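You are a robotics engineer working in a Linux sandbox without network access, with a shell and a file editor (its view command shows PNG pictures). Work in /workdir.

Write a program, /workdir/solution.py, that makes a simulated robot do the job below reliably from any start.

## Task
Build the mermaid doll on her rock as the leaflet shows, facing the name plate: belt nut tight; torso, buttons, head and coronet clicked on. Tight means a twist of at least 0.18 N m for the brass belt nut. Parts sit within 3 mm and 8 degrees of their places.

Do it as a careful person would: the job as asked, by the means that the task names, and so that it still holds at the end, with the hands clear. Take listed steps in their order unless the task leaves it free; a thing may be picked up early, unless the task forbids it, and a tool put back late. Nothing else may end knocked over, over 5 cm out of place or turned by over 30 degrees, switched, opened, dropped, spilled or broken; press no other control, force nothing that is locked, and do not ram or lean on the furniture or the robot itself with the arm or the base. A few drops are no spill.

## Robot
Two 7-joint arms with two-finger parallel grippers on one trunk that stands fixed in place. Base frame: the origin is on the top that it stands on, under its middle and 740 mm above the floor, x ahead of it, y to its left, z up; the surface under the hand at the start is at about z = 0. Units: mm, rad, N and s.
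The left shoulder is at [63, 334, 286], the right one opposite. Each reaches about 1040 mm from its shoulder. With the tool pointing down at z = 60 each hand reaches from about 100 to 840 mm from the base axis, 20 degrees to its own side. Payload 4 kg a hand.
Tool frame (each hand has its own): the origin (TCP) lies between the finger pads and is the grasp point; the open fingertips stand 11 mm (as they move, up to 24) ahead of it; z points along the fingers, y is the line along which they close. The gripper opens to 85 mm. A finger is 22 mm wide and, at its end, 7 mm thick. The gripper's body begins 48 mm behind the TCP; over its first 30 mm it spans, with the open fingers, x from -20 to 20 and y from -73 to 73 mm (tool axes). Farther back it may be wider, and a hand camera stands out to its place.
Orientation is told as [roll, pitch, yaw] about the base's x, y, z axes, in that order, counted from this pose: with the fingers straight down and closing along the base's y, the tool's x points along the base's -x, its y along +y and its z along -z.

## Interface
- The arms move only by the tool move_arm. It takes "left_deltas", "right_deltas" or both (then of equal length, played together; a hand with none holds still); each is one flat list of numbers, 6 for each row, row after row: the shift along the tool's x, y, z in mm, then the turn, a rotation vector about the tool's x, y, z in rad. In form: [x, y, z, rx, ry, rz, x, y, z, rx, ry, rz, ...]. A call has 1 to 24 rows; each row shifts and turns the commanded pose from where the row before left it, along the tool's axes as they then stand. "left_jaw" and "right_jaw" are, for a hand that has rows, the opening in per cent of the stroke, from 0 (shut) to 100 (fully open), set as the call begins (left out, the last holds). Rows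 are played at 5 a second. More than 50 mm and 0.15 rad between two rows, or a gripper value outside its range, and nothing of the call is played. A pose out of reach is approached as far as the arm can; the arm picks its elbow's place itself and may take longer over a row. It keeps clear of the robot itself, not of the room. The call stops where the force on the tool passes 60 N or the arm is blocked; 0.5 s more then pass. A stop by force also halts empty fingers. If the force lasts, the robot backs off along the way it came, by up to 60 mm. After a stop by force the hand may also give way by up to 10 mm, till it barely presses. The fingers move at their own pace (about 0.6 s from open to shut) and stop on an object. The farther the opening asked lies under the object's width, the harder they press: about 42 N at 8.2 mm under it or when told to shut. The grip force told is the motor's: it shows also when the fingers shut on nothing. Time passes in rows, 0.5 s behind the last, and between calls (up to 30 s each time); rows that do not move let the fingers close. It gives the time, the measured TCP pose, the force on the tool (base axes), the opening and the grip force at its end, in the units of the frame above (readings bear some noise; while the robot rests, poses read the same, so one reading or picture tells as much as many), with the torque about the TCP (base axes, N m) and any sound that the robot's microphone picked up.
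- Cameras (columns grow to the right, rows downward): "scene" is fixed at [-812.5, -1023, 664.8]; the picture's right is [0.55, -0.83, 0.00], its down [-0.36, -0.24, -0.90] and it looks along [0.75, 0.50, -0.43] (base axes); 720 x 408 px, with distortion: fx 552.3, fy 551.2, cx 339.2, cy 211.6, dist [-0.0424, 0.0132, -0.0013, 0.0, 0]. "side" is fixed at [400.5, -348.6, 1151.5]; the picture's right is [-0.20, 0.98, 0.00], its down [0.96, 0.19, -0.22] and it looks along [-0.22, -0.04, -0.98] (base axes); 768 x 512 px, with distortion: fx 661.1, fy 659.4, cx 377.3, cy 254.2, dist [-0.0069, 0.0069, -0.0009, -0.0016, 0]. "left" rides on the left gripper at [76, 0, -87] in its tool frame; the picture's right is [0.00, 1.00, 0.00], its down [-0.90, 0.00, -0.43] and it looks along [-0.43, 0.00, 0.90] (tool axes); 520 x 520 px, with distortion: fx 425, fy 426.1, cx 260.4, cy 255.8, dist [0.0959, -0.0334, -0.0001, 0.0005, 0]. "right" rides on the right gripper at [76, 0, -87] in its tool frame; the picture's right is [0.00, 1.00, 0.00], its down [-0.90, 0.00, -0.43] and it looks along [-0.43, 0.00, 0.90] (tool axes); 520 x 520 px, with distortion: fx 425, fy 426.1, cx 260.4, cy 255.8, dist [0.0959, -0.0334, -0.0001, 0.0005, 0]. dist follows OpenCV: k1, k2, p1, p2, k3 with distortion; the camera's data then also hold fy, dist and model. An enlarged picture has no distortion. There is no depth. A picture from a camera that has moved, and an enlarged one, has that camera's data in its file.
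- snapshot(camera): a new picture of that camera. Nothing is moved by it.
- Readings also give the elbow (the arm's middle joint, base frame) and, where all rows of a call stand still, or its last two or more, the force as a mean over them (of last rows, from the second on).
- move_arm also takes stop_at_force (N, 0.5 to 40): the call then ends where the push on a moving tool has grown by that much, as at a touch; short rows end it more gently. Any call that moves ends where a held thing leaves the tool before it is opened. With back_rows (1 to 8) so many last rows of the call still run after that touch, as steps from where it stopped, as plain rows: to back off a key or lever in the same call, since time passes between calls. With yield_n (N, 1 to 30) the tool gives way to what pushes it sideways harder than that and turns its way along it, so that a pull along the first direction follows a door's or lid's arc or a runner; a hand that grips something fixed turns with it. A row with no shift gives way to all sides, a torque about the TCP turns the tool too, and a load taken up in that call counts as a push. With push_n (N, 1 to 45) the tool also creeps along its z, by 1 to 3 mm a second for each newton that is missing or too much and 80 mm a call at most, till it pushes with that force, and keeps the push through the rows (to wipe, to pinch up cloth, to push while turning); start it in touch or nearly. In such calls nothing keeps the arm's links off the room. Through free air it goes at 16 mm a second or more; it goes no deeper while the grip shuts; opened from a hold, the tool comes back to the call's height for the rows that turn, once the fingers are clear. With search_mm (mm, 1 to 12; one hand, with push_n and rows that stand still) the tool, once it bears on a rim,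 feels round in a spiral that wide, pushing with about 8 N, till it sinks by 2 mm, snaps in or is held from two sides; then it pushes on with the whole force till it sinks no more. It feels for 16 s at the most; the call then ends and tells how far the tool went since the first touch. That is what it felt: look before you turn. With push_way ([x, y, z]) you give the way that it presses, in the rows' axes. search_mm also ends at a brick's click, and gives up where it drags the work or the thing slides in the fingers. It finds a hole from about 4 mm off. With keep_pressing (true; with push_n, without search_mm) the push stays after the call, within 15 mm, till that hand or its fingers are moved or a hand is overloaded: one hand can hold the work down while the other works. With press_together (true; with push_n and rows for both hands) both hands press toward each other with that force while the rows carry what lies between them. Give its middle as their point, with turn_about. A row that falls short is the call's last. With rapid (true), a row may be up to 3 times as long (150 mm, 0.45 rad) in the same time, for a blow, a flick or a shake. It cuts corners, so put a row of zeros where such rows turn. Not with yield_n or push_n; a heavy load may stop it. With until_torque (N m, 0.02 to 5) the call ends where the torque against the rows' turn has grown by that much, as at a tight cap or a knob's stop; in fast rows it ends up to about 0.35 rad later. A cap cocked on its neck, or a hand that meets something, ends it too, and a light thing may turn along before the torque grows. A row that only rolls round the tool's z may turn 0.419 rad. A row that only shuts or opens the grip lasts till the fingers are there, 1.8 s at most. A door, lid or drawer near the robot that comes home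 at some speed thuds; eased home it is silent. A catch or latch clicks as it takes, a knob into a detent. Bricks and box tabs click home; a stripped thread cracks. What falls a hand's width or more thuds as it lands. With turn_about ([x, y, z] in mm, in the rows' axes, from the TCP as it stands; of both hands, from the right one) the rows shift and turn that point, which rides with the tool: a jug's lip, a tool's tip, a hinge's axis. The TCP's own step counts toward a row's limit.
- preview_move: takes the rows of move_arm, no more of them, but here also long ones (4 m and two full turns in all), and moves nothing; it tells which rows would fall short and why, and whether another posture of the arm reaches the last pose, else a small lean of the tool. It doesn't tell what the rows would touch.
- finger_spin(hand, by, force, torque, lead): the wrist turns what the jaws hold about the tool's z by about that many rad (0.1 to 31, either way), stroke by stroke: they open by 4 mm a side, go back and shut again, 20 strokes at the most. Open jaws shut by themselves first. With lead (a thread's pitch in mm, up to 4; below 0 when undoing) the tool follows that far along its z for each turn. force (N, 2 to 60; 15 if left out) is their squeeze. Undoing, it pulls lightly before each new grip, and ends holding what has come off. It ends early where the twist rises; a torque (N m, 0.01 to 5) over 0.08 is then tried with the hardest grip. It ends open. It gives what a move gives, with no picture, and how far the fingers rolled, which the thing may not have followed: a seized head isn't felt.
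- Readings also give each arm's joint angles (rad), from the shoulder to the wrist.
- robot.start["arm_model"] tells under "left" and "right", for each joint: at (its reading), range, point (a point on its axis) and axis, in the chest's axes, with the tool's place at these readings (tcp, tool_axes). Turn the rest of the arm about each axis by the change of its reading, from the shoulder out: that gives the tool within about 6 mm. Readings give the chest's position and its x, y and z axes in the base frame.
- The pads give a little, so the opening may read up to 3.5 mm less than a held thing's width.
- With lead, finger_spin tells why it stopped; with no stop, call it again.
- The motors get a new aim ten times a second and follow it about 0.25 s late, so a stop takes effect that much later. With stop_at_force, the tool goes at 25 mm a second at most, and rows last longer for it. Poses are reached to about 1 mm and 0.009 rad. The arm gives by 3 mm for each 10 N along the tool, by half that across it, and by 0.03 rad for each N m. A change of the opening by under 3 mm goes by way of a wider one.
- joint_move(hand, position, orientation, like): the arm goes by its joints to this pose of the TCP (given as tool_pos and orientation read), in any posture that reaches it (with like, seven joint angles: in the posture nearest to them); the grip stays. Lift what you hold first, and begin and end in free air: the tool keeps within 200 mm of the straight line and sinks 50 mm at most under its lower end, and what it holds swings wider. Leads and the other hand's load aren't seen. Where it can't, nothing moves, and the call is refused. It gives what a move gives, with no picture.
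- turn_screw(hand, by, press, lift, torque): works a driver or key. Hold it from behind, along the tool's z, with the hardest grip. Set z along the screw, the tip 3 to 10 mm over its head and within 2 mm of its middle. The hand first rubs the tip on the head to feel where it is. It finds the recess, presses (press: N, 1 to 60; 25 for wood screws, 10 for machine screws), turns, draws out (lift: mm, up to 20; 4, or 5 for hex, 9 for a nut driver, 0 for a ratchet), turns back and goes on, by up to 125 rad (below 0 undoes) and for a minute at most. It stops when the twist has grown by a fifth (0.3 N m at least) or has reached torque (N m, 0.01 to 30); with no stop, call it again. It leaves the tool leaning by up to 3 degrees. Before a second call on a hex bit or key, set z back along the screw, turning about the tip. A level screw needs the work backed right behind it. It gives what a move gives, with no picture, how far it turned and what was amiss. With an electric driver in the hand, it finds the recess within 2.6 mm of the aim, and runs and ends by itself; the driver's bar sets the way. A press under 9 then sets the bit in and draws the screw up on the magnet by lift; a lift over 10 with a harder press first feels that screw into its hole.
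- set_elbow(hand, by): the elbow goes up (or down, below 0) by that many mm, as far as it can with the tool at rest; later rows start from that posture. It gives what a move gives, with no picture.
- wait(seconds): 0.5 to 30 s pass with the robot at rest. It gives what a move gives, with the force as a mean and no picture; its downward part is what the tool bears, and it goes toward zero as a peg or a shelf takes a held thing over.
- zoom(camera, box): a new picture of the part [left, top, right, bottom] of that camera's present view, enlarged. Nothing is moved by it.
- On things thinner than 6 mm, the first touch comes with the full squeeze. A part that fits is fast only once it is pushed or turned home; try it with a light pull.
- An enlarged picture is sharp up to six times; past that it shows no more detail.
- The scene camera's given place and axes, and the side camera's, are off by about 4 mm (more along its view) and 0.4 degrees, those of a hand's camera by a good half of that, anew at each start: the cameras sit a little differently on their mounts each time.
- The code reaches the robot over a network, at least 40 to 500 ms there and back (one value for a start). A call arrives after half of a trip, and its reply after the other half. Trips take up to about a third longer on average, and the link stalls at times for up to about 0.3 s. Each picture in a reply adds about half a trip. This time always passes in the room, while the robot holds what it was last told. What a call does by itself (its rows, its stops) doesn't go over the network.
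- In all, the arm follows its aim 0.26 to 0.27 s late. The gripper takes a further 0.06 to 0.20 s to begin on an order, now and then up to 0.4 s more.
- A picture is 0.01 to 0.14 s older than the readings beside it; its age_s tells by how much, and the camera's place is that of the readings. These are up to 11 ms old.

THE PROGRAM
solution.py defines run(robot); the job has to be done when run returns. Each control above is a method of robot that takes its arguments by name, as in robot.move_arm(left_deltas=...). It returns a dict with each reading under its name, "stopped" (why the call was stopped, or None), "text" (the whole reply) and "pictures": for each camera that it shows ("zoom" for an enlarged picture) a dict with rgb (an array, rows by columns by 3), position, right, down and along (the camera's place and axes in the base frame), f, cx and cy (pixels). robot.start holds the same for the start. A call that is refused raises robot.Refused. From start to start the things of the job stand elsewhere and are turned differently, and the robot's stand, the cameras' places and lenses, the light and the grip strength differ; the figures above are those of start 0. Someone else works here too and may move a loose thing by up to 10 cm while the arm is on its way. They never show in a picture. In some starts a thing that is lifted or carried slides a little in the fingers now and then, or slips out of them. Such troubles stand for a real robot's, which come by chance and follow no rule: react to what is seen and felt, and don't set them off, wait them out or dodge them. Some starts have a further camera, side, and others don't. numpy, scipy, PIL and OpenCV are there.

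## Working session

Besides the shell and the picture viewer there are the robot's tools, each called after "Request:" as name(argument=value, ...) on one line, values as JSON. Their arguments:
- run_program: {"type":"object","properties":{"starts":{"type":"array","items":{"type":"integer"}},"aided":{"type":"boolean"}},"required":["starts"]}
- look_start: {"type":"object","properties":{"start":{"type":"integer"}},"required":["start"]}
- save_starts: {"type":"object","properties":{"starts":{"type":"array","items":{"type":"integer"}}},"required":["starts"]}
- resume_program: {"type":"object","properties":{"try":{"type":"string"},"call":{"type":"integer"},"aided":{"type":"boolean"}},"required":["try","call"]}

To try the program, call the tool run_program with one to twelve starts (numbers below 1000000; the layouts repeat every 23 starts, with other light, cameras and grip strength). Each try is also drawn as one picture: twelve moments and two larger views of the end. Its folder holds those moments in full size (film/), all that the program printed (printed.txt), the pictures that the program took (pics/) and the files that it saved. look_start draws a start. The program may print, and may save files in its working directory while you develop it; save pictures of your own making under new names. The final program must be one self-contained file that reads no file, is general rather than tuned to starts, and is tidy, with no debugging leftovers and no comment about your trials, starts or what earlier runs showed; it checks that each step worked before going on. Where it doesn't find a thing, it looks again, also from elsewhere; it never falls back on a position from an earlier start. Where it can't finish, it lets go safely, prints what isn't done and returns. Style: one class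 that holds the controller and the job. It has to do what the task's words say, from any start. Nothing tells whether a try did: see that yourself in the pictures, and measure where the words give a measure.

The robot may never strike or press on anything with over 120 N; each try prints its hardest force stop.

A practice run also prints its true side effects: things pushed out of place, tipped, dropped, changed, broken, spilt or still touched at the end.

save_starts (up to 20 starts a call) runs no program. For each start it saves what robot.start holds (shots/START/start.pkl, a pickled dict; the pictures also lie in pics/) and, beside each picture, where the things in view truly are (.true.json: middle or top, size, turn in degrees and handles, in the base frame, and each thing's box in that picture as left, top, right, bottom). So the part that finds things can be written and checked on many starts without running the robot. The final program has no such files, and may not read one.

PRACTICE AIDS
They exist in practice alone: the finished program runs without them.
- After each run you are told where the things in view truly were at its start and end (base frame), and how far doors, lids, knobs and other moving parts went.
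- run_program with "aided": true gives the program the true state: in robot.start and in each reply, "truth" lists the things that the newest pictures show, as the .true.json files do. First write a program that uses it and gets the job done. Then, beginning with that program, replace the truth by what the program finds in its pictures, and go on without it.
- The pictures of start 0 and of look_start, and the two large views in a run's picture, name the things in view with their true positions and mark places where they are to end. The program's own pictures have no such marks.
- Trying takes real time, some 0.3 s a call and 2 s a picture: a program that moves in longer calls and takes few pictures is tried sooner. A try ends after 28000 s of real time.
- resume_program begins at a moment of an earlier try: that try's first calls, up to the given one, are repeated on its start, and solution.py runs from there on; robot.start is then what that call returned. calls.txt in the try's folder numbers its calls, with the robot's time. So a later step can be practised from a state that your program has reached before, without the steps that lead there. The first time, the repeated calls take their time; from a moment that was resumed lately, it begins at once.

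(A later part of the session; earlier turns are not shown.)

```bash
cd /workdir; cat src/50_plan.py src/10_geometry.py
```

```text
    # ------------------------------------------------------------------ choosing a grip

    def pinch(self, point, heading, tilt, width):
        """The tool's pose for a grip at a point, whose z is its height over what the part lies on."""
        (x, y, z), sin, cos = point, np.sin(np.radians(abs(tilt))), np.cos(np.radians(tilt))
        floor = min(0.5 * z - 1.5, 1.2) if z > 0 else -np.inf
        corner = z - 11 * sin - 8 * cos
        if abs(z) > 4:
            cross = min(8 * sin / cos + max(floor - corner, 0) * sin, 5.5 + 0.3 * max(abs(tilt) - 34, 0), 10)
        else:
            cross = min(0.5 * abs(tilt), 9.5)
        tip = self.frame(x, y, max(corner, floor) + (11 - cross) * sin, heading, -tilt) @ POINTING_DOWN
        return tip @ self.frame(-np.sign(tilt) * cross, 0, -self.fingertip(width))

    def grips(self, name, pose, tilt, every):
        """Poses of the tool at this tilt in the frame of a part that lies at this pose, each with the part's width."""
        part, cloud, tipped = PARTS[name], self.clouds[name], self.is_tipped(pose)
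        lie = self.shifted(pose, -UP * self.carry(pose, cloud)[:, 2].min()) if tipped else np.eye(4)
        leeway = list(itertools.product((0, 3), (0, 4, -4, 7, -7))) if tipped else [(0, 0)]
        for place, width, closings, most in part.grips[:None if every else 1]:
            for spin, closing in itertools.product(self.spins(name) if part.period else [np.eye(4)], closings):
                x, y, z = (lie @ spin @ self.frame(yaw=closing))[:3, 1]
                if abs(z) > 0.2 or abs(tilt) > most:
                    continue
                point, heading = self.carry(lie @ spin, place), np.degrees(np.arctan2(-x, y))
                for wider, aside in leeway:
                    tool = self.pinch(point + np.array([y, -x, 0]) * aside, heading, tilt, width + wider)
                    grip = np.linalg.inv(lie) @ tool
                    across, _, along = self.carry(np.linalg.inv(tool), point)
                    if aside and (abs(across) > 9 or along > self.fingertip(width) - 2.5):
                        continue
                    if self.hand_gap(grip, width + wider, cloud) > -0.75:
                        yield grip, width + wider
                        break

    def seat(self, name):
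        """Where a part is to end."""
        part = PARTS[name]
        place = self.carry(self.poses[part.host], part.place)
        return self.frame(*place, self.yaw_of(self.poses["torso" if name.endswith("arm") else "rock"]))

    def strain(self, hand, pose):
        """A cost for coming near the ends of the joints' ranges."""
        angles = np.abs(self.posture(hand, pose))
        return 25 * np.maximum([angles[6] - 2.4, angles[5] - 1.8, 0.3 - angles[5], angles[3] - 2.25, 0.7 - angles[3],
                                angles[4] - 1.1, angles[0] - 1.7], 0).sum()

    def failures(self, hand, pose):
        """How often a hand has failed to get to about this pose."""
        return sum(other == hand and np.linalg.norm(failed[:2, 3] - pose[:2, 3]) < 25
                   and np.linalg.norm(failed[:3, :3] - pose[:3, :3]) < 0.5 for other, failed in self.failed)

    def awkwardness(self, hand, pose, opening, rise, points, spare=1):
        """What it costs to come straight down to a pose from so far above it."""
        least, slant = np.inf, np.hypot(*pose[:2, 2])
        for height in np.linspace(0, rise, 2 + int(rise * max(slant / 11, 1 / 45))):
            least = min(least, self.gap(hand, self.shifted(pose, UP * height), opening, points, spare))
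            if least < (2.3 if spare else -2):
                return np.inf
        return 60 / max(least, 0.3) + self.strain(hand, pose) + 15 * self.failures(hand, pose)

    def fall(self, name, grip, width):
        """How far above its seat a part must be let go for its rod to stay clear of the hand."""
        peg = PARTS[name].peg
        for height in range(30, int(peg) + 4, 3):
            if self.hand_gap(grip, width + 8, UP[None] * height) < 7:
                return max(peg + 3 - height, 0)
        return 0

    def around(self, name, pose):
        """Points on the other things near a part at this pose, without the peg that goes through it."""
        points = self.obstacles(name)
        out = np.linalg.norm(points[:, :2] - pose[:2, 3], axis=1)
        return points[(out > 4) & (out < 330)]

    def spins(self, name):
        """The turns about its own axis that leave a part looking the same."""
        return [self.frame(yaw=turn) for turn in range(0, 360, PARTS[name].period or 15)]

    def ending(self, hand, name, grip, width, goal, points, spare=1):
        """What it costs to bring a part, gripped so, down on its peg."""
        fall, tool, part = self.fall(name, grip, width), goal @ grip, PARTS[name]
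        cost = self.awkwardness(hand, self.shifted(tool, UP * fall), width + 8, part.peg - fall + 40, points, spare)
        if cost < np.inf and self.posture(hand, self.shifted(tool, UP * (part.peg + 70)), 0.5) is None:
            cost += 20
        return cost + fall * (0.4 if part.period else 0.02)

    def takes(self, name, pose, hand, tilt, every, spare):
        """The ways for a hand at this tilt to take a part that lies at this pose."""
        points = self.around(name, pose)
        for grip, width in self.grips(name, pose, tilt, every):
            cost = self.awkwardness(hand, pose @ grip, width + 12, 70, points, spare)
            if cost < np.inf:
                cost += 0.35 * abs(tilt) + 3 * (tilt > 0) + 3 * (hand != self.hand)
                yield Choice(cost + 8 * (width != PARTS[name].grips[0].width), hand, grip, width)

    def all_takes(self, name, tilts, spare=1):
        """The ways for either hand to take a part from where it lies, the handiest first."""
        return sorted((choice for tilt, hand in itertools.product(tilts, HANDS)
                       for choice in self.takes(name, self.poses[name], hand, tilt, True, spare)),
                      key=lambda choice: choice.cost)

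    def choose(self, name, pose, spare=1):
        """The best way to take a part from this pose and fit it with the same grip, or None."""
        goal, best, tipped, endings = self.seat(name), None, self.is_tipped(pose), {}
        points = self.around(name, goal)
        tilts = STEEP * (name in HANGING) if tipped else [tilt for tilt in TILTS if abs(tilt) <= PARTS[name].tilt]
        for tilt, hand in itertools.product(tilts, HANDS):
            if best and 0.35 * abs(tilt) + 4 > best.cost:
                continue
            for choice, spin in itertools.product(self.takes(name, pose, hand, tilt, tipped, spare), self.spins(name)):
                grip = spin @ choice.grip
                key = (hand, choice.width, *grip[:3, :3].round(2).ravel() + 0.0)
                if key not in endings:
                    endings[key] = self.ending(hand, name, grip, choice.width, goal, points, spare)
                swing = abs(self.wrap(self.yaw_of(goal @ spin) - self.yaw_of(pose)))
                lean = self.lean_of(grip @ POINTING_DOWN) * tipped
                cost = choice.cost + endings[key] + 0.02 * swing + (lean / 14) ** 2
                if cost < (best.cost if best else np.inf) and lean < 62:
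                    best = choice._replace(cost=cost)
        return best

    def clearance(self, name, pose, points):
        """The least level distance of a part at this pose from other things and from the room."""
        own = self.carry(pose, self.clouds[name])
        low = points[(points[:, 2] > own[:, 2].min() + 3) & (points[:, 2] < own[:, 2].max() + 10)]
        gaps = cKDTree(own[:, :2]).query(low[:, :2], distance_upper_bound=60)[0]
        return min(self.room_gap(own), gaps.min(initial=60))

    def choose_slide(self, name):
        """A grip with which a part can be slid over the table to a handier place, and that place."""
        pose, points = self.poses[name], self.around(name, self.poses[name])
        takes = self.all_takes(name, TILTS)
        least = min(self.clearance(name, pose, points) - 0.5, 6)
        for length in (50, 90, 130, 170):
            found = []
            for heading in np.radians(np.arange(0, 360, 20)):
                way = self.line(pose, self.shifted(pose, length * np.r_[np.cos(heading), np.sin(heading), 0]), 10)
                if all(self.clearance(name, step, points) > least for step in way[1:]):
                    found.append((self.clearance(name, way[-1], points), heading, way))
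            for _, _, way in sorted(found, reverse=True)[:6]:
                choice = next((choice for choice in takes if all(
                    self.gap(choice.hand, step @ choice.grip, choice.width + 12, points) > 2 for step in way)), None)
                after = choice and self.choose(name, way[-1])
                if after and after.cost < 36:
                    return choice, way[-1]
        return None, None

    def weight_centre(self, name):
        is_round = name == "head" or not PARTS[name].period
        return self.clouds[name].mean(0) * (UP if is_round else 1)

    def toppling(self, name):
        """For each of a part's directions, the likely lean at which it comes to rest if let go with that one up."""
        heights = ((self.weight_centre(name) - self.clouds[name]) @ DIRECTIONS.T).max(0)
        near = cKDTree(DIRECTIONS).query(DIRECTIONS, 60 if name in HANGING else 19)[1]
        lower = near[np.arange(len(near)), heights[near[:, :9]].argmin(1)]
        for _ in range(7):
            lower = lower[lower]
        return np.degrees(np.arccos(DIRECTIONS[lower, 2]))[near].mean(1)

    def rightings(self, name, grip, width):
        """Ways to set down a part gripped so, the most upright first: a cost, the tool's tilt and its height."""
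        held, tilts = np.linalg.inv(grip), np.arange(-72, 46, 3)
        ups = np.array([-np.sin(np.radians(tilts)), 0 * tilts, -np.cos(np.radians(tilts))])
        leans = np.degrees(np.arccos(np.clip(held[:3, 2] @ ups, -1, 1)))
        ends = self.rest_leans[name][(DIRECTIONS @ grip[:3, :3] @ ups).argmax(0)]
        foot = (self.carry(held, self.clouds[name]) @ ups).min(0)
        drops = np.maximum(foot - (self.hand_corners(np.eye(4), width + 8) @ ups).min(0) + 1, 0)
        costs = 1.9 * ends + 0.3 * np.abs(leans - ends) if name in HANGING else 0.7 * ends + 0.6 * leans
        costs += (tilts / 14) ** 2 + 1.5 * drops
        return sorted(np.c_[costs, tilts, drops - foot][drops < 11].tolist())

    def retreat(self, hand):
        """How far a hand must draw back from its part for that to be free to fall over."""
        name, held, width = self.load[hand]
        reach = np.linalg.norm(self.carry(held, self.clouds[name]) - UP * self.fingertip(width), axis=1).max()
        return min(reach + 15, 90) if self.lean_of(held @ POINTING_DOWN) > 30 else 0

    def choose_place(self, hand):
        """The tool's pose for setting a held part down on a free spot of the table, as upright as can be."""
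        name, held, width = self.load[hand]
        points, now, back = self.obstacles(), self.aim[hand][:3, 3], self.frame(z=-self.retreat(hand))
        spots = self.carry(self.room, list(itertools.product(range(-380, 421, 50), range(-230, 121, 50), [0])))
        spots = [spot for spot in spots[cKDTree(points[:, :2]).query(spots[:, :2])[0] > 65]
                 if self.room_gap(spot[None]) > 80]
        for _, tilt, height in self.rightings(name, np.linalg.inv(held), width):
            found, tools = [], []
            for spot in spots:
                near = points[np.abs(points - spot)[:, :2].max(1) < 330]
                for turn in range(0, 360, 20):
                    tool = self.frame(*spot[:2], height, turn, -tilt) @ POINTING_DOWN
                    cost = self.awkwardness(hand, tool, width + 8, 44, near) + 0.02 * np.linalg.norm(spot - now)
                    found += [(cost, len(found), tool)] * bool(cost < np.inf)
            for _, _, tool in sorted(found):
                if (len(tools) < 15 and all(np.linalg.norm((tool - other) * [80, 80, 80, 1]) > 90 for other in tools)
                        and self.awkwardness(hand, tool @ back, width + 8, 70, points) < np.inf
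                        and any(self.above(hand, self.shifted(tool, UP * 45), 340, width, points))):
                    if self.is_handy(name, tool @ held):
                        return tool
                    tools.append(tool)
            if tools:
                return tools[0]
        raise Setback("there is no free place for the %s" % name)

    def is_handy(self, name, pose):
        """Whether a part that is let go at this pose would then be easy to fit or, if it stays tipped, to right."""
        lean, rest = self.lean_of(pose), self.rest_leans[name][(DIRECTIONS @ pose[2, :3]).argmax()]
        if PARTS[name].host not in self.poses or name in HANGING and not 45 < lean < 70:
            return True
        if rest > 30 and name not in HANGING:
            return any(self.lean_of(choice.grip @ POINTING_DOWN) < max(lean - 25, 42)
                       for hand, tilt in itertools.product(HANDS, (-42, 41))
                       for choice in self.takes(name, pose, hand, tilt, True, 1))
        choice = self.choose(name, pose if name in HANGING else self.frame(*pose[:2, 3], 0, self.yaw_of(pose)))
        return choice is not None and choice.cost < (70 if name in HANGING else 36)

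    def rakes(self, name):
        """Ways to drag a part into the open, the best first: a hand, its pose, the stroke and whether it presses."""
        pose, points = self.poses[name], self.obstacles(name)
        own = self.carry(pose, self.clouds[name])
        ways = [self.frame(yaw=heading)[:3, 0] for heading in range(0, 360, 20)]
        rooms = np.array([[self.clearance(name, self.shifted(pose, way * length), points)
                           for length in (0, 10, 25, 45, 70)] for way in ways])
        for k in np.argsort(-rooms.sum(1)):
            along = (own - own.mean(0)) @ ways[k]
            if rooms[k].min() < min(rooms[k, 0], 4) - 1:
                continue
            for ahead in (along.min() - 12, 0.4 * along.min(), 0, 0.35 * along.max(), 0.65 * along.max()):
                spot = own.mean(0) + ways[k] * ahead
                under = own[np.linalg.norm((own - spot)[:, :2], axis=1) < 5, 2]
                spot[2], presses = under.max(initial=own[:, 2].min() + 5), len(under) > 0
                ends = [self.frame(*spot + ways[k] * length) for length in (0, 35, 75)]
                if presses or ahead < 0:
                    choice = self.choose_poke(name, (0, 0, 0), 0, ends, -4 if presses else 1, STEEP, 0.2)
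                    if choice:
                        yield choice.hand, ends[0] @ choice.grip, ways[k] * 75, presses

    def choose_poke(self, name, place, opening, poses, clear=-np.inf, tilts=TILTS, spare=1):
        """The handiest way to keep the fingertips at a place in a frame that takes these poses, or None."""
        points, own, best = self.obstacles(name), self.carry(self.poses[name], self.clouds[name]), None
        for tilt, heading, hand in itertools.product(tilts, ANY_WAY, HANDS):
            cost, least = 0.35 * abs(tilt) + 3 * (hand != self.hand), best.cost if best else np.inf
            tip = self.frame(*place, heading, -tilt) @ POINTING_DOWN
            tip = tip @ self.frame(-7 * np.sign(tilt), 0, -self.fingertip(opening))
            if cost + 2 * len(poses) < least and self.hand_gap(poses[0] @ tip, opening, own) > clear:
                for pose in poses:
                    cost += self.awkwardness(hand, pose @ tip, opening, 45, points, spare) if cost < least else 0
                if cost < least:
                    best = Choice(cost, hand, tip, opening)
        return best
    # ------------------------------------------------------------------ geometry

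    @staticmethod
    def frame(x=0.0, y=0.0, z=0.0, yaw=0.0, pitch=0.0, roll=0.0):
        """A 4 x 4 pose from a place (mm) and turns (degrees)."""
        (ca, cb, cc), (sa, sb, sc) = (of(np.radians([yaw, pitch, roll])) for of in (np.cos, np.sin))
        return np.array([[ca * cb, ca * sb * sc - sa * cc, ca * sb * cc + sa * sc, x],
                         [sa * cb, sa * sb * sc + ca * cc, sa * sb * cc - ca * sc, y],
                         [-sb, cb * sc, cb * cc, z], [0, 0, 0, 1]])

    @staticmethod
    def twist(step):
        """A 4 x 4 pose from a shift and a rotation vector."""
        pose = np.eye(4)
        pose[:3, :3] = Rotation.from_rotvec(step[3:]).as_matrix()
        pose[:3, 3] = step[:3]
        return pose

    @staticmethod
    def untwist(pose):
        return np.r_[pose[:3, 3], Rotation.from_matrix(pose[:3, :3]).as_rotvec()]

    @staticmethod
    def carry(pose, points):
        return np.asarray(points, float) @ pose[:3, :3].T + pose[:3, 3]

    @staticmethod
    def shifted(pose, by):
        pose = pose.copy()
        pose[:3, 3] += by
        return pose

    @staticmethod
    def yaw_of(pose):
        return float(np.degrees(np.arctan2(pose[1, 0] - pose[0, 1], pose[0, 0] + pose[1, 1])))

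    @staticmethod
    def lean_of(pose):
        return float(np.degrees(np.arccos(np.clip(pose[2, 2], -1, 1))))

    @staticmethod
    def wrap(angle, period=360.0):
        return (angle + period / 2) % period - period / 2

    @classmethod
    def solid(cls, kind, *size):
        """The corner points of the convex pieces that one entry of a shape stands for."""
        if kind == "lathe":
            x, y, depth, profile = size
            radius, height = np.reshape(profile, (-1, 2)).T
            turn = np.linspace(0, 2 * np.pi, 40 if radius.max() > 6 else 16, endpoint=False)
            return [np.stack([x + np.outer(radius, np.cos(turn)), y + depth * np.outer(radius, np.sin(turn)),
                              np.outer(height, turn * 0 + 1)], -1).reshape(-1, 3)]
        if kind == "skirt":
            hems, pieces = np.reshape(size[1], (-1, 3)), []
            for ribs in np.linspace(hems[:-1], hems[1:], 4, axis=1):
                pieces.append(np.vstack([cls.carry(cls.frame(yaw=turn), [
                    (out, 0, z) for out, z in np.reshape([*size[0], radius, hem, radius - 4, hem], (-1, 2))])
                    for turn, radius, hem in ribs]))
            return pieces
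        if kind == "box":
            return [np.array(list(itertools.product(size[0:2], size[2:4], size[4:6])), float)]
        if kind == "prism":
            rim = np.reshape(size[2], (-1, 2))
            return [np.vstack([np.c_[rim, np.full(len(rim), z)] for z in size[:2]])]
        if kind == "egg":
            return [cls.carry(cls.frame(*size[:3], size[6]), BALL * size[3:6])]
        if kind == "tube":
            balls = [node[:3] + BALL[::3] * node[3] for node in np.reshape(size[0], (-1, 4))]
            return [np.vstack(pair) for pair in zip(balls, balls[1:])] or balls
        if kind == "blades":
            turn = np.linspace(0, 2 * np.pi, 12, endpoint=False)
            rings = np.array([[np.c_[out * np.cos(way) + a * np.cos(turn), out * np.sin(way) + b * np.sin(turn),
                                     foot + share / 100 * length + 0 * turn]
                               for share, out, a, b in np.reshape(size[1], (-1, 4))]
                              for way, foot, length in np.reshape(size[0], (-1, 3)) * [np.pi / 180, 1, 1]])
            return list(np.concatenate([rings[:, :-1], rings[:, 1:]], 2).reshape(-1, 24, 3))
        if kind == "round":
            count = size[0]
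            return [cls.carry(cls.frame(yaw=360 * k / count), piece)
                    for k in range(count) for piece in cls.solid(*size[1:])]
        sides = {"mirror": (1, -1), "flip": (-1,)}[kind]
        return [piece * [side, 1, 1] for side in sides for piece in cls.solid(*size)]

    @classmethod
    def shape(cls, entries):
        """Convex pieces with their colours, bounding planes and bounding spheres."""
        pieces = []
        for colour, *entry in entries:
            for points in cls.solid(*entry):
                middle = (points.min(0) + points.max(0)) / 2
                pieces.append(dict(colour=colour, points=points, middle=middle,
                                   radius=np.linalg.norm(points - middle, axis=1).max(),
                                   planes=np.unique(ConvexHull(points).equations.round(4), axis=0)))
        return pieces

    @staticmethod
    def cloud(pieces):
        """Points about 3 mm apart on a shape's surface, and sparser on broad pieces."""
        found = []
        for piece in pieces:
            points = piece["points"]
            pitch = 3.0 if np.median(np.ptp(points, axis=0)) < 80 else 8.0
            corners = points[ConvexHull(points).simplices]
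            count = int(np.ceil(np.linalg.norm(corners - np.roll(corners, 1, 1), axis=-1).max() / pitch))
            shares = np.array([(a, b, count - a - b) for a in range(count + 1) for b in range(count + 1 - a)]) / count
            dense = np.vstack([points, np.einsum("sk,tkd->tsd", shares, corners).reshape(-1, 3)])
            found.append(dense[np.unique(np.round(dense / pitch), axis=0, return_index=True)[1]])
        return np.vstack(found)


    def merged(self, origin, poses):
        """One shape, in the frame of origin, from things at these poses."""
        pieces = []
        for name, pose in poses.items():
            local = np.linalg.inv(origin) @ pose
            pieces += [dict(piece, points=self.carry(local, piece["points"]), middle=self.carry(local, piece["middle"]),
                            planes=piece["planes"] @ np.linalg.inv(local)) for piece in self.shapes[name]]
        return pieces
```

```bash
cd /workdir; cat src/20_fit.py; cat tools/devrun.py; cat tools/vv.py; cat tools/flipcheck.py; cat ld; cat tools/ed.py
```

```text
    # ------------------------------------------------------------------ fitting shapes to pictures

    def project(self, view, points):
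        seen = self.carry(view["inverse"], points)
        return seen[..., :2] / np.maximum(seen[..., 2:], 1.0) * view["f"] + view["centre"]

    @staticmethod
    def rays(view, pixels):
        """Directions in the base frame, scaled so that their factor is the depth."""
        flat = (np.asarray(pixels, float) - view["centre"]) / view["f"]
        return np.concatenate([flat, np.ones_like(flat[..., :1])], -1) @ view["pose"][:3, :3].T

    def on_level(self, view, pixels, height):
        rays, eye = self.rays(view, pixels), view["pose"][:3, 3]
        return eye + rays * (height - eye[2]) / np.minimum(rays[..., 2:], -1e-3)

    def first_hits(self, view, pixels, things):
        """For each pixel the depth, the thing's number and the colour of what it shows."""
        rays = self.rays(view, pixels)
        depth = np.full(len(rays), np.inf)
        number = np.full(len(rays), -1)
        colour = np.full(len(rays), "", dtype="U12")
        square = (rays ** 2).sum(1)
        for k, (pieces, pose) in enumerate(things):
            eye = (view["pose"][:3, 3] - pose[:3, 3]) @ pose[:3, :3]
            ways = rays @ pose[:3, :3]
            for piece in pieces:
                to = piece["middle"] - eye
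                near = np.flatnonzero(to @ to - (ways @ to) ** 2 / square < piece["radius"] ** 2)
                if not len(near):
                    continue
                planes = piece["planes"]
                slope = ways[near] @ planes[:, :3].T
                cut = -(planes[:, :3] @ eye + planes[:, 3]) / np.where(np.abs(slope) < 1e-9, 1e-9, slope)
                enter = np.where(slope < 0, cut, 0).max(1)
                hit = (enter < np.where(slope < 0, np.inf, cut).min(1)) & (enter < depth[near])
                depth[near[hit]], number[near[hit]], colour[near[hit]] = enter[hit], k, piece["colour"]
        return depth, number, colour

    def outline(self, view, pieces, pose, others=()):
        """Visible outline points of a shape: places on it, pixels, outward normals and colours."""
        scale = view["f"] / max(self.carry(view["inverse"] @ pose, pieces[0]["middle"])[2], 30)
        step = max(2.0, 0.7 * scale)
        found = []
        for k, piece in enumerate(pieces):
            if piece["colour"] not in COLOURS:
                continue
            pixels = self.project(view, self.carry(pose, piece["points"]))
            first = cv2.convexHull(pixels.astype(np.float32), returnPoints=False).ravel()
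            second = np.roll(first, -1)
            edge = pixels[second] - pixels[first]
            length = np.linalg.norm(edge, axis=1) + 1e-9
            ends = np.cumsum(length)
            along = np.arange(step / 2, min(ends[-1], 4000), step)
            i = np.searchsorted(ends, along)
            share = (1 - (ends[i] - along) / length[i])[:, None]
            found.append((piece["points"][first[i]] * (1 - share) + piece["points"][second[i]] * share,
                          edge[i, ::-1] * [1, -1] / length[i, None], np.full(len(i), piece["colour"], dtype="U12"),
                          np.c_[np.full(len(i), k), first[i], second[i], share]))
        points, normals, colours, source = (np.concatenate(column) for column in zip(*found))
        placed = self.carry(pose, points)
        pixels, depth = self.project(view, placed), self.carry(view["inverse"], placed)[:, 2]
        keep = ((pixels > 4) & (pixels < np.array(view["rgb"].shape[1::-1]) - 5)).all(1) & (depth > 20)
        things = [(pieces, pose), *others, *view["hand"]]
        for offset in (0.3, 0.9, -0.3):
            i = np.flatnonzero(keep)
            hit, number, colour = self.first_hits(view, pixels[i] + normals[i] * offset * max(scale, 2.5), things)
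            if offset > 0:
                keep[i] = (number < 0) | ((colour != colours[i]) & (hit > depth[i] - 0.5))
            else:
                keep[i] = (number < 0) | ((number == 0) & (colour == colours[i]))
        return dict(points=points[keep], pixels=pixels[keep], normals=normals[keep], colours=colours[keep],
                    source=source[keep], scale=scale)

    @staticmethod
    def chroma(rgb):
        """Two shade-free colour coordinates; the table is at their origin."""
        red, green, blue = np.moveaxis(rgb, -1, 0)
        return np.stack([red - green, (red + green - 2 * blue) / 3 ** 0.5], -1) / (rgb.sum(-1) + 0.06)[..., None]

    @staticmethod
    def mismatch(chroma, colour):
        """How far colours lie from a named one, in units of its spread."""
        hue, strength, across, along = COLOURS[colour]
        cos, sin = np.cos(np.radians(hue)), np.sin(np.radians(hue))
        return np.hypot((chroma[..., 0] * cos + chroma[..., 1] * sin - strength) / along,
                        (chroma[..., 1] * cos - chroma[..., 0] * sin) / across)

    def edges(self, view, line, reach):
        """Edges across an outline within a reach (mm): their offsets (pixels) and weights."""
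        reach = max(reach, *(2.5 * ROUGHNESS.get(colour, 0) for colour in set(line["colours"])))
        pitch = max(0.5, reach * line["scale"] / 18)
        blur = round(max(0.7, min(0.6 * pitch, 3.0)) * 2) / 2
        if blur not in view["blurred"]:
            view["blurred"][blur] = cv2.GaussianBlur(view["rgb"], (0, 0), blur)
        side = int(np.ceil(max(2.5, 0.3 * line["scale"]) / pitch))
        offsets = np.arange(-18 - side, 19 + side) * pitch
        grid = (line["pixels"][:, None] + line["normals"][:, None] * offsets[:, None]).astype(np.float32)
        rgb = cv2.remap(view["blurred"][blur], grid[..., 0], grid[..., 1], cv2.INTER_LINEAR,
                        borderMode=cv2.BORDER_REPLICATE)
        slope = np.linalg.norm(np.gradient(rgb, axis=1), axis=-1)
        left, middle, right = (slope[:, side + k:side + k + 37] for k in (-1, 0, 1))
        where = offsets[side:-side] + pitch * np.clip(
            0.5 * (right - left) / np.maximum(2 * middle - left - right, 1e-9), -0.5, 0.5)
        inner, outer = rgb[:, :37], rgb[:, 2 * side:]
        contrast = np.linalg.norm(inner - outer, axis=-1) / (np.linalg.norm(inner + outer, axis=-1) / 2 + 0.15)
        weight = ((middle >= left) & (middle > right)) * contrast ** 2 / (contrast ** 2 + 0.1 ** 2)
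        chroma, lighter = self.chroma(rgb), np.log((inner.sum(-1) + 0.1) / (outer.sum(-1) + 0.1))
        for colour in set(line["colours"]):
            rows = line["colours"] == colour
            off = self.mismatch(chroma[rows], colour)
            cue = 2 * (off[:, 2 * side:] - off[:, :37])
            cue += 30 * np.maximum((colour in LIGHTER) * lighter[rows], (colour in DARKER) * -lighter[rows])
            gain = 1 / (1 + np.exp(np.clip(2.5 - cue, -20, 20)))
            weight[rows] *= (0.15 + 0.85 * gain) / (1 + (off[:, :37] / 3) ** 4)
        return where, weight

    def fit(self, views, pieces, pose, spread, reach=3.0, others=(), axes=None, camera=(0,) * 6):
        """Move a shape until its outline lies on the edges in the views.

        spread is how far (mm, degrees) it may shift and turn along the axes, which are its own unless given;
        camera is the same for the camera on its mount. The score is the share of the outline that found an edge."""
        axes = pose if axes is None else axes
        body = np.linalg.inv(axes) @ pose
        spread = np.maximum(np.r_[spread, camera] * np.tile(np.repeat([1, np.pi / 180], 3), 2), 1e-6)
        prior, state, score = np.diag(spread ** -2.0), np.zeros(12), 0.0
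        for span in (reach, reach / 2, reach / 4 + 0.3, 0.8, 0.8)[0 if reach > 1.6 else 1:]:
            here, mount = axes @ self.twist(state[:6]), self.twist(state[6:])
            rows, offsets, weights, noise = [], [], [], []
            for view in views:
                view = dict(view, pose=view["pose"] @ mount, inverse=np.linalg.inv(view["pose"] @ mount))
                line = self.outline(view, pieces, here @ body, others)
                if len(line["points"]) < 4:
                    continue
                where, weight = self.edges(view, line, span)
                local = self.carry(body, line["points"])
                seen = self.carry(view["inverse"] @ here, local)
                drift = np.c_[line["normals"], -(line["normals"] * seen[:, :2]).sum(1) / seen[:, 2]]
                drift *= view["f"] / seen[:, 2:] / line["scale"]
                pull = drift @ (view["inverse"] @ here)[:3, :3]
                rows.append(np.c_[drift @ (view["inverse"] @ axes)[:3, :3], np.cross(local, pull),
                                  -drift, np.cross(drift, seen)])
                offsets.append(where / line["scale"])
                weights.append(weight)
                noise.append(np.hypot([ROUGHNESS.get(colour, 0.2) for colour in line["colours"]], 0.5 / line["scale"]))
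            if not rows:
                return Match(pose, 0.0, np.eye(4))
            rows, offsets, weights, noise = (np.concatenate(a) for a in (rows, offsets, weights, noise))
            step = np.zeros(12)
            for width in np.array([0.6, 0.5, 0.4, 0.3, 0.25, 0.2]) * span:
                sigma = np.maximum(width, noise)
                belief = weights * np.exp(-0.5 * ((offsets - (rows @ step)[:, None]) / sigma[:, None]) ** 2)
                total = belief.sum(1)
                trust = total / (total + 0.25) / sigma ** 2 / 6
                aim = (belief * offsets).sum(1) / (total + 1e-9)
                step = np.linalg.solve((rows.T * trust) @ rows + prior, rows.T @ (trust * aim) - prior @ state)
            state += step
            miss = (offsets - (rows @ step)[:, None]) / (1.5 * noise[:, None])
            score = float((weights * np.exp(-0.5 * miss ** 2)).max(1).sum() / (len(rows) + 5))
        return Match(axes @ self.twist(state[:6]) @ body, score, self.twist(state[6:]))

    def matches(self, view, pieces, guesses, span, count=1, others=(), apart=0):
        """Slide a shape's outline, drawn at each guess, up to span mm over a picture.

        Returns the best poses and scores; with apart (mm), only the best one at each place."""
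        colour = next(piece["colour"] for piece in pieces if piece["colour"] in COLOURS)
        corners = np.vstack([piece["points"] for piece in pieces])
        middle = (corners.min(0) + corners.max(0)) / 2
        scale = view["f"] / max(self.carry(view["inverse"] @ guesses[0], middle)[2], 30)
        shrink = min(1.0, 44 / (scale * np.ptp(corners, axis=0).max()))
        small = cv2.GaussianBlur(cv2.resize(view["rgb"], None, fx=shrink, fy=shrink, interpolation=cv2.INTER_AREA),
                                 (0, 0), 0.8)
        down, right = np.gradient(np.log(small + 0.12), axis=(0, 1))
        total = (right ** 2 + down ** 2).sum(-1) + 0.04 ** 2
        maps = [(right ** 2 - down ** 2).sum(-1) / total, 2 * (right * down).sum(-1) / total,
                1 / (1 + (self.mismatch(self.chroma(small), colour) / 2.5) ** 4)]
        found = []
        for guess in guesses:
            line = self.outline(view, pieces, guess, others)
            own = line["colours"] == colour
            if own.sum() < 8:
                continue
            anchor = self.carry(guess, line["points"][own].mean(0))
            centre = (self.project(view, anchor) + 0.5) * shrink - 0.5
            rim, (nx, ny) = (line["pixels"][own] + 0.5) * shrink - 0.5 - centre, line["normals"][own].T
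            half = int(np.abs(rim).max()) + 4
            sums = []
            for picture, weight, inset in zip(maps, (nx ** 2 - ny ** 2, 2 * nx * ny, 1.0), (0, 0, 1.5)):
                kernel = np.zeros((2 * half + 1, 2 * half + 1), np.float32)
                u, v = np.round(rim - inset * np.c_[nx, ny] + half).astype(int).T
                np.add.at(kernel, (v, u), weight / len(rim))
                sums.append(cv2.filter2D(picture.astype(np.float32), -1, kernel, borderType=cv2.BORDER_CONSTANT))
            score = (sums[0] + sums[1]) * sums[2]
            v, u = np.nonzero((score == cv2.dilate(score, np.ones((7, 7)))) & (score > 0.08))
            near = np.flatnonzero(np.hypot(u - centre[0], v - centre[1]) < span * scale * shrink + 1)
            for k in near[np.argsort(-score[v[near], u[near]])[:count]]:
                place = self.on_level(view, (np.array([u[k], v[k]]) + 0.5) / shrink - 0.5, anchor[2])
                found.append(Match(self.shifted(guess, place - anchor), float(score[v[k], u[k]]), None))
        best, marks = [], middle[None] if apart else corners[::7]
        for match in sorted(found, key=lambda match: -match.score):
            if len(best) < count and all(np.linalg.norm(self.carry(match.pose - other.pose, marks), axis=1).mean()
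                                         > max(apart, 4 / (scale * shrink)) for other in best):
                best.append(match)
        return best

"""Development wrapper: logs to log.txt, keeps pictures and states."""
import os; os.environ['OMP_NUM_THREADS']=os.environ['OPENBLAS_NUM_THREADS']='1'
import sys; sys.path.insert(0,'/workdir'); sys.path.insert(0,'/workdir/tools')
import shutil,time,pickle,traceback,re,inspect
shutil.copy('/workdir/mer.py','mer_used.py'); sys.path.insert(0,os.getcwd())
from mer_used import *
import mer_used
cv2.setNumThreads(1)
np.set_printoptions(precision=1,suppress=True,linewidth=200)
STATE=('poses','load','missing','taken','fitted','struck','raked','blanks','mounted','fast','room','aim','hand','mount','white','failed')
class Dev(MermaidBuilder):
    def __init__(s,robot):
        if 'left_tool_pos' not in robot.start: robot.start.update(robot.wait(seconds=0.5))
        if not all(h in robot.start.get('pictures',{}) for h in HANDS): robot.start['pictures']={h:robot.snapshot(camera=h)['pictures'][h] for h in HANDS}
        super().__init__(robot); s.n=0; s.k=0; s.t0=time.time(); s.f=open('log.txt','w'); os.makedirs('v',exist_ok=True); s.tag='survey'; s.truth={}
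        mer_used.print=lambda *a:(s.log(*a),print(*a) if not str(a[0]).startswith('Setback') else None)
    def log(s,*a): print('[%d %.0fs]'%(s.n,s.readings.get('time',0)),*a,file=s.f,flush=True)
    def call(s,control,**a):
        r=super().call(control,**a); s.n+=1; who=[f.function for f in inspect.stack(0)[1:5] if f.function not in('move','rise','call','check','jaws')][:1]
        for t in r.get('truth') or []: s.truth[t['name']]=t
        if control not in('zoom','snapshot'):
            ex={k:v for k,v in r.items() if v is not None and not k.startswith(('left_','right_','chest','stopped','left joints','right joints')) and k not in('text','time','pictures','truth','stops so far')}
            st=(r.get('stopped') or '').replace('the force on the tool changed by as much as was asked','FORCE').split('; the commanded')[0]
            if st or ex or control=='finger_spin': s.log('  ',who,control,st[:160],ex or '','F',s.force(s.hand),'w %.1f z %.1f'%(s.opening(s.hand),s.tool(s.hand)[2,3]))
        return r
    def make_view(s,hand,picture):
        v=super().make_view(hand,picture); s.k+=1; v['k']=s.k
        d=dict(picture); d['rgb']=cv2.imencode('.jpg',picture['rgb'],[1,95])[1]
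        pickle.dump(dict(hand=hand,picture=d,opening=s.opening(hand),tag=s.tag,state={k:getattr(s,k) for k in STATE}|{'load':{h:l and tuple(l) for h,l in s.load.items()}},truth=s.readings.get('truth')),open('v/%03d.pkl'%s.k,'wb'))
        return v
    def fit(s,*a,**k):
        m=super().fit(*a,**k); s.last=m; s.scores=getattr(s,'scores',[])[-5:]+[m.score]; return m
    def d(s,a,b): 
        t=s.untwist(np.linalg.inv(s.upright(a))@b)-s.untwist(np.linalg.inv(s.upright(a))@a); return str(t*[1,1,1,57.3,57.3,57.3])
    def examine(s,hand,name,guess,doubt,turns):
        m,v=super().examine(hand,name,guess,doubt,turns); s.log(' examine #%d'%s.k,hand[0],name,'%.2f'%m.score,m.pose[:3,3],'%.0f'%s.yaw_of(m.pose),'d',s.d(guess,m.pose)); return m,v
    def recognise(s,hand,view,name):
        super().recognise(hand,view,name)
        if name in('rock','tray'): s.log(' recognise',name,name in s.poses,np.array(getattr(s,'scores',[]))*100)
    def calibrate(s,hand):
        super().calibrate(hand); s.log(' calibrate',hand,'%.2f'%s.last.score,s.untwist(s.mount[hand])*[1,1,1,1e3,1e3,1e3],s.poses['rock'][:2,3],'%.1f'%s.yaw_of(s.poses['rock']))
    def grasp(s,name,c,*a):
        s.log(' grasp',name,c.hand,'cost %.0f tilt %.0f w %d lean %.0f'%(c.cost,np.degrees(np.arcsin(-((s.poses[name]@c.grip)[2,0]))),c.width,s.lean_of(s.poses[name])),*a); super().grasp(name,c,*a)
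    def set_down(s,hand):
        n=s.load[hand].name; s.log(' SET_DOWN',n); super().set_down(hand); P=s.poses.get(n,s.missing[n]); s.log(' set',P[:3,3],'lean %.0f'%s.lean_of(P),n in s.poses)
    def slide(s,name):
        r=super().slide(name); s.log(' SLIDE',name,r); return r
    def turn_part(s,name,t): s.log(' TURN_PART',name,'%.1f'%t); super().turn_part(name,t)
    def recognise_lying(s,hand,view,name):
        t=time.process_time(); k=view['k']; super().recognise_lying(hand,view,name); P=s.poses.get(name)
        s.log(' LYING #%d-%d'%(k,s.k),name,'none' if P is None else '%s lean %.0f'%(s.middle(name,P),s.lean_of(P)),np.array(s.scores)*100,'cpu %.0f'%(time.process_time()-t),s.told(name))
    def told(s,name):
        from layouts import NAMES
        return [(t['centre'],t['yaw'],t.get('size')) for k,t in s.truth.items() if NAMES.get(k,k)==name]
    def jaws(s,hand,o):
        z=s.aim[hand][2,3]; super().jaws(hand,o); s.log(' jaws %.0f: w %.1f grip %.0f dz %.1f'%(o,s.opening(hand),s.readings[hand+'_grasp_force'],s.tool(hand)[2,3]-z),s.force(hand))
    def travel(s,hand,goal,opening=None):
        super().travel(hand,goal,opening)
        if not s.is_upright(hand): s.log(' NOT UPRIGHT',hand,np.array(s.readings[hand+'_joint angles']),s.posture(hand,s.tool(hand)))
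    def arrive(s,hand,goal,reply):
        try: super().arrive(hand,goal,reply)
        except Setback: s.log(' short',goal[:3,3],s.tool(hand)[:3,3],np.array(s.readings[hand+'_joint angles']),s.posture(hand,goal),reply['text'][:300]); raise
    def see_load(s,hand,free=False):
        a=s.load[hand].pose; v=super().see_load(hand,free); b=s.load[hand].pose; T=v['tool']@b; n=s.load[hand].name
        e=np.r_[(b-a)[:3,3],np.degrees(s.untwist(b@np.linalg.inv(a))[3:])]
        rel=(T[:3,3]-s.seat(n)[:3,3]) if PARTS[n].host in s.poses and not free else ''
        s.log(' load #%d'%s.k,'%.2f/%.2f'%tuple(s.scores[-2:]),e,'w %.1f'%s.opening(hand),'to seat',rel); return v
    def see_doll(s,hand,*w):
        a=s.poses['rock']
        try: super().see_doll(hand,*w)
        finally: s.log(' doll #%d %.2f'%(s.k,s.last.score),s.d(a,s.last.pose))
    def see_peg(s,hand,name):
        h=PARTS[name].host; a=s.poses[h]; super().see_peg(hand,name); s.log(' peg #%d'%s.k,np.array(s.scores[-2:])*100,s.d(a,s.poses[h]))
    def lower(s,hand,goal,peg):
        r=super().lower(hand,goal,peg); s.log(' lower left %.1f of %d'%(r,peg),'F',s.force(hand)); return r
    def press(s,hand,name):
        z=s.tool(hand)[2,3]; super().press(hand,name); s.log(' press',name in s.fast,'dz %.1f'%(s.tool(hand)[2,3]-z))
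    def push_down(s,name): s.log(' PUSH_DOWN',name); super().push_down(name)
    def turn_fin(s,t): s.log(' TURN_FIN %.1f'%t); super().turn_fin(t)
    def rake(s,name):
        r=super().rake(name); s.log(' RAKE',name,r); return r
    def poke(s,*a,**k):
        h,t=super().poke(*a,**k); s.log(' poke',h,'tilt %.0f'%np.degrees(np.arcsin(-t[2,0]))); return h,t
    def inspect(s,name):
        try: r=super().inspect(name)
        except Setback: s.log(' inspect #%d'%s.k,np.array(s.scores)*100); raise
        s.log(' INSPECT #%d'%s.k,name,'%.2f'%max(s.scores[-1:]),'height %.1f lean %.1f turn %.1f'%(r[0],s.lean_of(s.poses[name]),r[1]),'xy',(s.poses[name]-s.seat(name))[:2,3]); return r
    def add(s,name):
        s.tag=name; s.save(name); s.log('==',name,'real %.0f cpu %.0f'%(time.time()-s.t0,time.process_time())); super().add(name)
    def save(s,tag):
        pickle.dump(({k:getattr(s,k) for k in STATE}|{'load':{h:l and tuple(l) for h,l in s.load.items()}},s.n),open('state_%s_%d.pkl'%(tag.replace(' ','_'),s.n),'wb'))
    def restore(s,path):
        st,s.n=pickle.load(open(path,'rb')); s.__dict__.update(st); s.load={h:l and Load(*l) for h,l in s.load.items()}
        if 'mounted' not in st:
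            s.mounted=list(s.fitted)
            for n in s.fitted[4:]: s.poses[n]=s.seat(n)
    cap=3; tmax=1e9
    def survey(s):
        if not s.fitted: super().survey()
    def attempt(s,step,*a):
        return super().attempt(step,*a)
    def recover(s,*a):
        super().recover(*a); s.cap-=1
        if s.cap<0: raise Quit()
    def search(s,*names):
        s.log(' search',names); t=s.tmax; s.tmax=min(t,s.readings['time']+200)
        try: super().search(*names)
        finally: s.tmax=t
    def snapshot(s,hand):
        if s.readings['time']>s.tmax: raise Quit()
        return super().snapshot(hand)
class Quit(Exception): pass
def go(robot,cls=Dev,cap=3,state=None):
    s=cls(robot); s.cap=cap
    try:
        if state: s.restore(state)
        s.build()
    except Quit: s.log('QUIT'); print('quit at',s.tag)
    except Exception: s.log(traceback.format_exc()); print(traceback.format_exc()[-400:])
    s.log('END real %.0f cpu %.0f'%(time.time()-s.t0,time.process_time()))

class Lenient(Dev):
    """Goes on after failures and takes side pictures of the upper parts."""
    def build(s):
        if not s.fitted: s.attempt(s.survey)
        for name in PARTS:
            if name in s.fitted: continue
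            s.inspections=0
            for k in range(3):
                try: s.add(name); break
                except Setback as e:
                    s.log('Setback:',e); MermaidBuilder.recover(s)
                    if 'ENOUGH' in str(e): break
            if s.load[s.hand]:
                s.log('GIVE UP holding',name)
                try: s.park(s.hand)
                except Setback: pass
                s.jaws(s.hand,85); s.load[s.hand]=None
            if name not in s.fitted:
                print('FAILED',name); s.fitted.add(name)
                if name in ('torso','head','nut') and name not in s.mounted:
                    s.poses[name]=s.seat(name); s.mounted.append(name)
            if name in ('left button','head','coronet') and s.extra: s.pictures()
        for h in HANDS: s.attempt(s.park,h)
    extra=True
    def pictures(s):
        top=s.carry(s.poses['rock'],[0,0,225]); V=[p for c,t,p in s.viewpoints(s.hand,top,230,(15,30)) if c<6]
        if not V: return
        ang=np.array([s.posture(s.hand,p)[6] for p in V])
        for a in np.linspace(ang.min(),ang.max(),3):
            try: s.travel(s.hand,V[np.abs(ang-a).argmin()],85); s.close_up(s.hand,top[None],70); s.log(' side #%d'%s.k)
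            except Setback as e: s.log('side',e)
    def inspect(s,name):
        s.inspections+=1
        if s.inspections>3: raise Setback('ENOUGH')
        return super().inspect(name)
    def search(s,*names):
        s.log(' search',names); s.until=s.readings['time']+(200 if s.tag=='survey' else 45); MermaidBuilder.search(s,*names)
    def snapshot(s,hand):
        if s.readings['time']>s.until: raise Setback('search time')
        return MermaidBuilder.snapshot(s,hand)
"""Loads the pictures (v/NNN.pkl) of a dev run, with the program's state at that moment."""
import sys; sys.path.insert(0,'/workdir'); sys.path.insert(0,'/workdir/tools')
from offline import *
def vload(run,k):
    f=glob.glob(f'/workdir/runs/{run}')[0] if '_' in str(run) else None
    d=pickle.load(open(f'{f}/v/{k:03d}.pkl','rb')); p=dict(d['picture']); p['rgb']=cv2.imdecode(p['rgb'],1)
    M.__dict__.update(d['state']); M.load={h:l and Load(*l) for h,l in M.load.items()}
    M.readings[d['hand']+'_opening']=d['opening']; v=M.make_view(d['hand'],p); v['name']='%s #%d %s'%(run[:3]+'/'+run.split('start')[1],k,d['tag']); v['truth']=d['truth']; v['raw']=p['rgb']
    return v
def known(v):
    P=dict(M.poses); l=M.load[v['side']]
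    if l: P[l.name]=v['tool']@l.pose
    return P
if __name__=='__main__':
    a=sys.argv[1:]; n=int(a.pop(0)); size=int(a.pop(0)); ims=[]; ov=False
    for x in a:
        if x=='o': ov=True
        elif x=='n': ov=False
        elif '_' in x: run=x
        else:
            ks=range(int(x.split('-')[0]),int(x.split('-')[-1])+1)
            for k in ks:
                v=vload(run,k); ims.append(overlay(v,M.company(v) if ov else [],size))
    sheet(ims,n)
def settle(**aims):
    """Readings that fit the aims."""
    M.aim.update(aims)
    for h in HANDS:
        T=M.aim[h]; M.readings[h+'_tool_pos']=T[:3,3]; M.readings[h+'_orientation']=Rotation.from_matrix((T@POINTING_DOWN)[:3,:3]).as_euler('xyz')
        q=M.posture(h,T); M.readings[h+'_joint angles']=np.zeros(7) if q is None else q; M.readings.setdefault(h+'_opening',85.)
def tilt_of(T): return np.degrees(np.arcsin(-T[2,0]))
from vv import *
np.set_printoptions(precision=1,suppress=True)
def test(run,a,b,name,at):
    top=vload(run,a); side=vload(run,b); others=M.company(side,name)
    H=M.clouds[name][:,2].max()
    for flip in (0,1):
        P=M.frame(*at,0)@(M.frame(z=H,roll=180) if flip else np.eye(4))
        m=M.fit_lying([top,side],name,P,others); low=M.carry(m.pose,M.clouds[name])[:,2].min()
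        f=M.fit([top,side],M.shapes[name],P,(3,3,0,0,0,0),3,others); z=M.fit([top,side],M.shapes[name],P,(3,3,4,0,0,0),3,others)
        print(run,name,'flip',flip,'free %.2f lean %.0f low %.1f mid dz %.1f | flat %.2f | level %.2f dz %.1f'%(m.score,M.lean_of(m.pose),low,M.middle(name,m.pose)[2]-H/2,f.score,z.score,z.pose[2,3]-P[2,3]))
test('027_start230',130,131,'frill',(375.3,-236.1))
test('027_start239',28,29,'urchin',(643.1,335))
test('027_start243',122,123,'nut',(463.5,386))
#!/bin/bash
# ld RUN from [to]: very compact log, repeated lines dropped
W=${W:-170} ./lc "$@" | grep -v -E "stops so far|examine.* d \[|SLIDE .* False|dropped on purpose|\['put'\]|  *search \(" | sed -E 's/ real [0-9]+ cpu [0-9]+//; s/ tail section//g; s/\.0\b//g; s/, \[[0-9, ]*\]\)\]$/)]/' | awk '{k=$0; sub(/^\[[^]]*\] */,"",k); if(k==p1||k==p2||k==p3){next} print; p3=p2; p2=p1; p1=k}'
def rep(p,a,b):
    p='/workdir/'+p; s=open(p).read(); assert s.count(a)==1,(p,s.count(a),a); open(p,'w').write(s.replace(a,b))
def between(p,a,b,new):
    p='/workdir/'+p; s=open(p).read(); i=s.index(a); j=s.index(b,i+1) if b else len(s); open(p,'w').write(s[:i]+new+s[j:])
```

```bash
cd /workdir; cp -r src src_ctx10; ls runs | tail -14; ls runs/027_start239 | head -30; head -20 runs/027_start239/calls.txt; ./ld 027_start239 '== urchin' | head -60
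```

```text
026_start8
026_start9
027_start16
027_start230
027_start232
027_start233
027_start238
027_start239
027_start241
027_start243
027_start244
027_start249
027_start250
027_start251
__pycache__
calls.txt
film.png
log.txt
mer_used.py
printed.txt
solution.py
state_urchin_121.pkl
state_urchin_123.pkl
state_urchin_125.pkl
state_urchin_127.pkl
state_urchin_129.pkl
state_urchin_131.pkl
state_urchin_133.pkl
state_urchin_135.pkl
state_urchin_49.pkl
state_urchin_60.pkl
v
1 5.0 s move_arm
2 9.1 s joint_move
3 13.6 s joint_move
4 15.0 s move_arm
5 15.9 s move_arm
6 19.9 s joint_move
7 21.3 s move_arm
8 21.4 s snapshot
9 21.8 s zoom
10 36.3 s joint_move
11 37.9 s move_arm
12 38.0 s zoom
13 41.7 s move_arm
14 41.8 s zoom
15 45.5 s move_arm
16 45.6 s zoom
17 48.5 s move_arm
18 48.5 s zoom
19 54.2 s move_arm
20 54.3 s snapshot
[49 115s] == urchin
[49 115s] grasp urchin left cost 8 tilt -0 w 30 lean 0
[58 143s] Setback: the urchin is not where it was.
[66 170s] LYING #27-29 urchin [643.1 335. 9.5] lean 169 [55.7 57.8 58.1 59. 55.1 56.1] cpu 6 [([644, 334, 10], -106)]
[66 170s] grasp urchin left cost 37 tilt 47 w 30 lean 169
[69 179s] NOT UPRIGHT left [-0.8 0.9 -0.7 1.9 -1. 0.3 -1. ] [-0.4 0.8 0 1.9 -1.5 0.7 -0.7]
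[77 191s] SET_DOWN urchin
[85 217s] set [ -8.7 -177.7 12.2] lean 70 False
[101 256s] LYING #34-38 urchin [ 2.9 -177.7 9.7] lean 176 [56.3 57.3 58. 55. 53. 56.7] cpu 9 [([3, -178, 10], -99)]
[101 256s] grasp urchin left cost 31 tilt 47 w 30 lean 176
[109 292s] ['travel'] move_arm {'left hand out of reach, approached as far as the arm can': "row 7 (row 7: the arm would meet the robot's body; short by 16 mm and 0
[111 298s] NOT UPRIGHT left [ 1.8 1.3 -0.6 0.8 0.9 2. 0.4] [ 2. 1.2 0 0.8 0.5 1.8 0.6]
[119 310s] SET_DOWN urchin
[121 315s] ['travel'] move_arm {'left hand out of reach, approached as far as the arm can': "row 2 (row 2: the arm would meet the robot's body; short by 27 mm and 0
[121 315s] Setback: the left arm finds no way there.
[121 315s] == urchin
[121 315s] SET_DOWN urchin
[123 318s] ['travel'] move_arm {'left hand out of reach, approached as far as the arm can': "row 1 (row 1: the arm would meet the robot's body; short by 38 mm and 0
[123 318s] Setback: the left arm finds no way there.
[123 318s] == urchin
[123 318s] SET_DOWN urchin
[125 322s] ['travel'] move_arm {'left hand out of reach, approached as far as the arm can': "row 1 (row 1: the arm would meet the robot's body; short by 36 mm and 0
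[125 322s] Setback: the left arm finds no way there.
[125 322s] == urchin
[125 322s] SET_DOWN urchin
[127 324s] ['travel'] move_arm {'left hand out of reach, approached as far as the arm can': "row 1 (row 1: the arm would meet the robot's body; short by 39 mm and 0
[127 324s] Setback: the left arm finds no way there.
[127 324s] == urchin
[127 324s] SET_DOWN urchin
[129 329s] ['travel'] move_arm {'left hand out of reach, approached as far as the arm can': "row 1 (row 1: the arm would meet the robot's body; short by 39 mm and 0
[129 329s] Setback: the left arm finds no way there.
[129 329s] == urchin
[129 329s] SET_DOWN urchin
[131 331s] ['travel'] move_arm {'left hand out of reach, approached as far as the arm can': "row 1 (row 1: the arm would meet the robot's body; short by 38 mm and 0
[131 331s] Setback: the left arm finds no way there.
[131 331s] == urchin
[131 331s] SET_DOWN urchin
[133 335s] ['travel'] move_arm {'left hand out of reach, approached as far as the arm can': "row 1 (row 1: the arm would meet the robot's body; short by 38 mm and 0
[133 335s] Setback: the left arm finds no way there.
[133 335s] == urchin
[133 335s] SET_DOWN urchin
[135 337s] ['travel'] move_arm {'left hand out of reach, approached as far as the arm can': "row 1 (row 1: the arm would meet the robot's body; short by 36 mm and 0
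[135 337s] Setback: the left arm finds no way there.
[135 337s] == urchin
[135 337s] SET_DOWN urchin
[137 341s] ['travel'] move_arm {'left hand out of reach, approached as far as the arm can': "row 1 (row 1: the arm would meet the robot's body; short by 38 mm and 0
[137 341s] Setback: the left arm finds no way there.
[139 344s] ['travel'] move_arm {'left hand out of reach, approached as far as the arm can': "row 1 (row 1: the arm would meet the robot's body; short by 39 mm and 0
[139 344s] SET_DOWN urchin
[141 348s] ['travel'] move_arm {'left hand out of reach, approached as far as the arm can': "row 1 (row 1: the arm would meet the robot's body; short by 38 mm and 0
[141 348s] Setback: the left arm finds no way there.
[143 350s] ['travel'] move_arm {'left hand out of reach, approached as far as the arm can': "row 1 (row 1: the arm would meet the robot's body; short by 37 mm and 0
[143 350s] SET_DOWN urchin
[145 354s] ['travel'] move_arm {'left hand out of reach, approached as far as the arm can': "row 1 (row 1: the arm would meet the robot's body; short by 39 mm and 0
[145 354s] Setback: the left arm finds no way there.
[147 357s] ['travel'] move_arm {'left hand out of reach, approached as far as the arm can': "row 1 (row 1: the arm would meet the robot's body; short by 38 mm and 0
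[147 357s] QUIT
```

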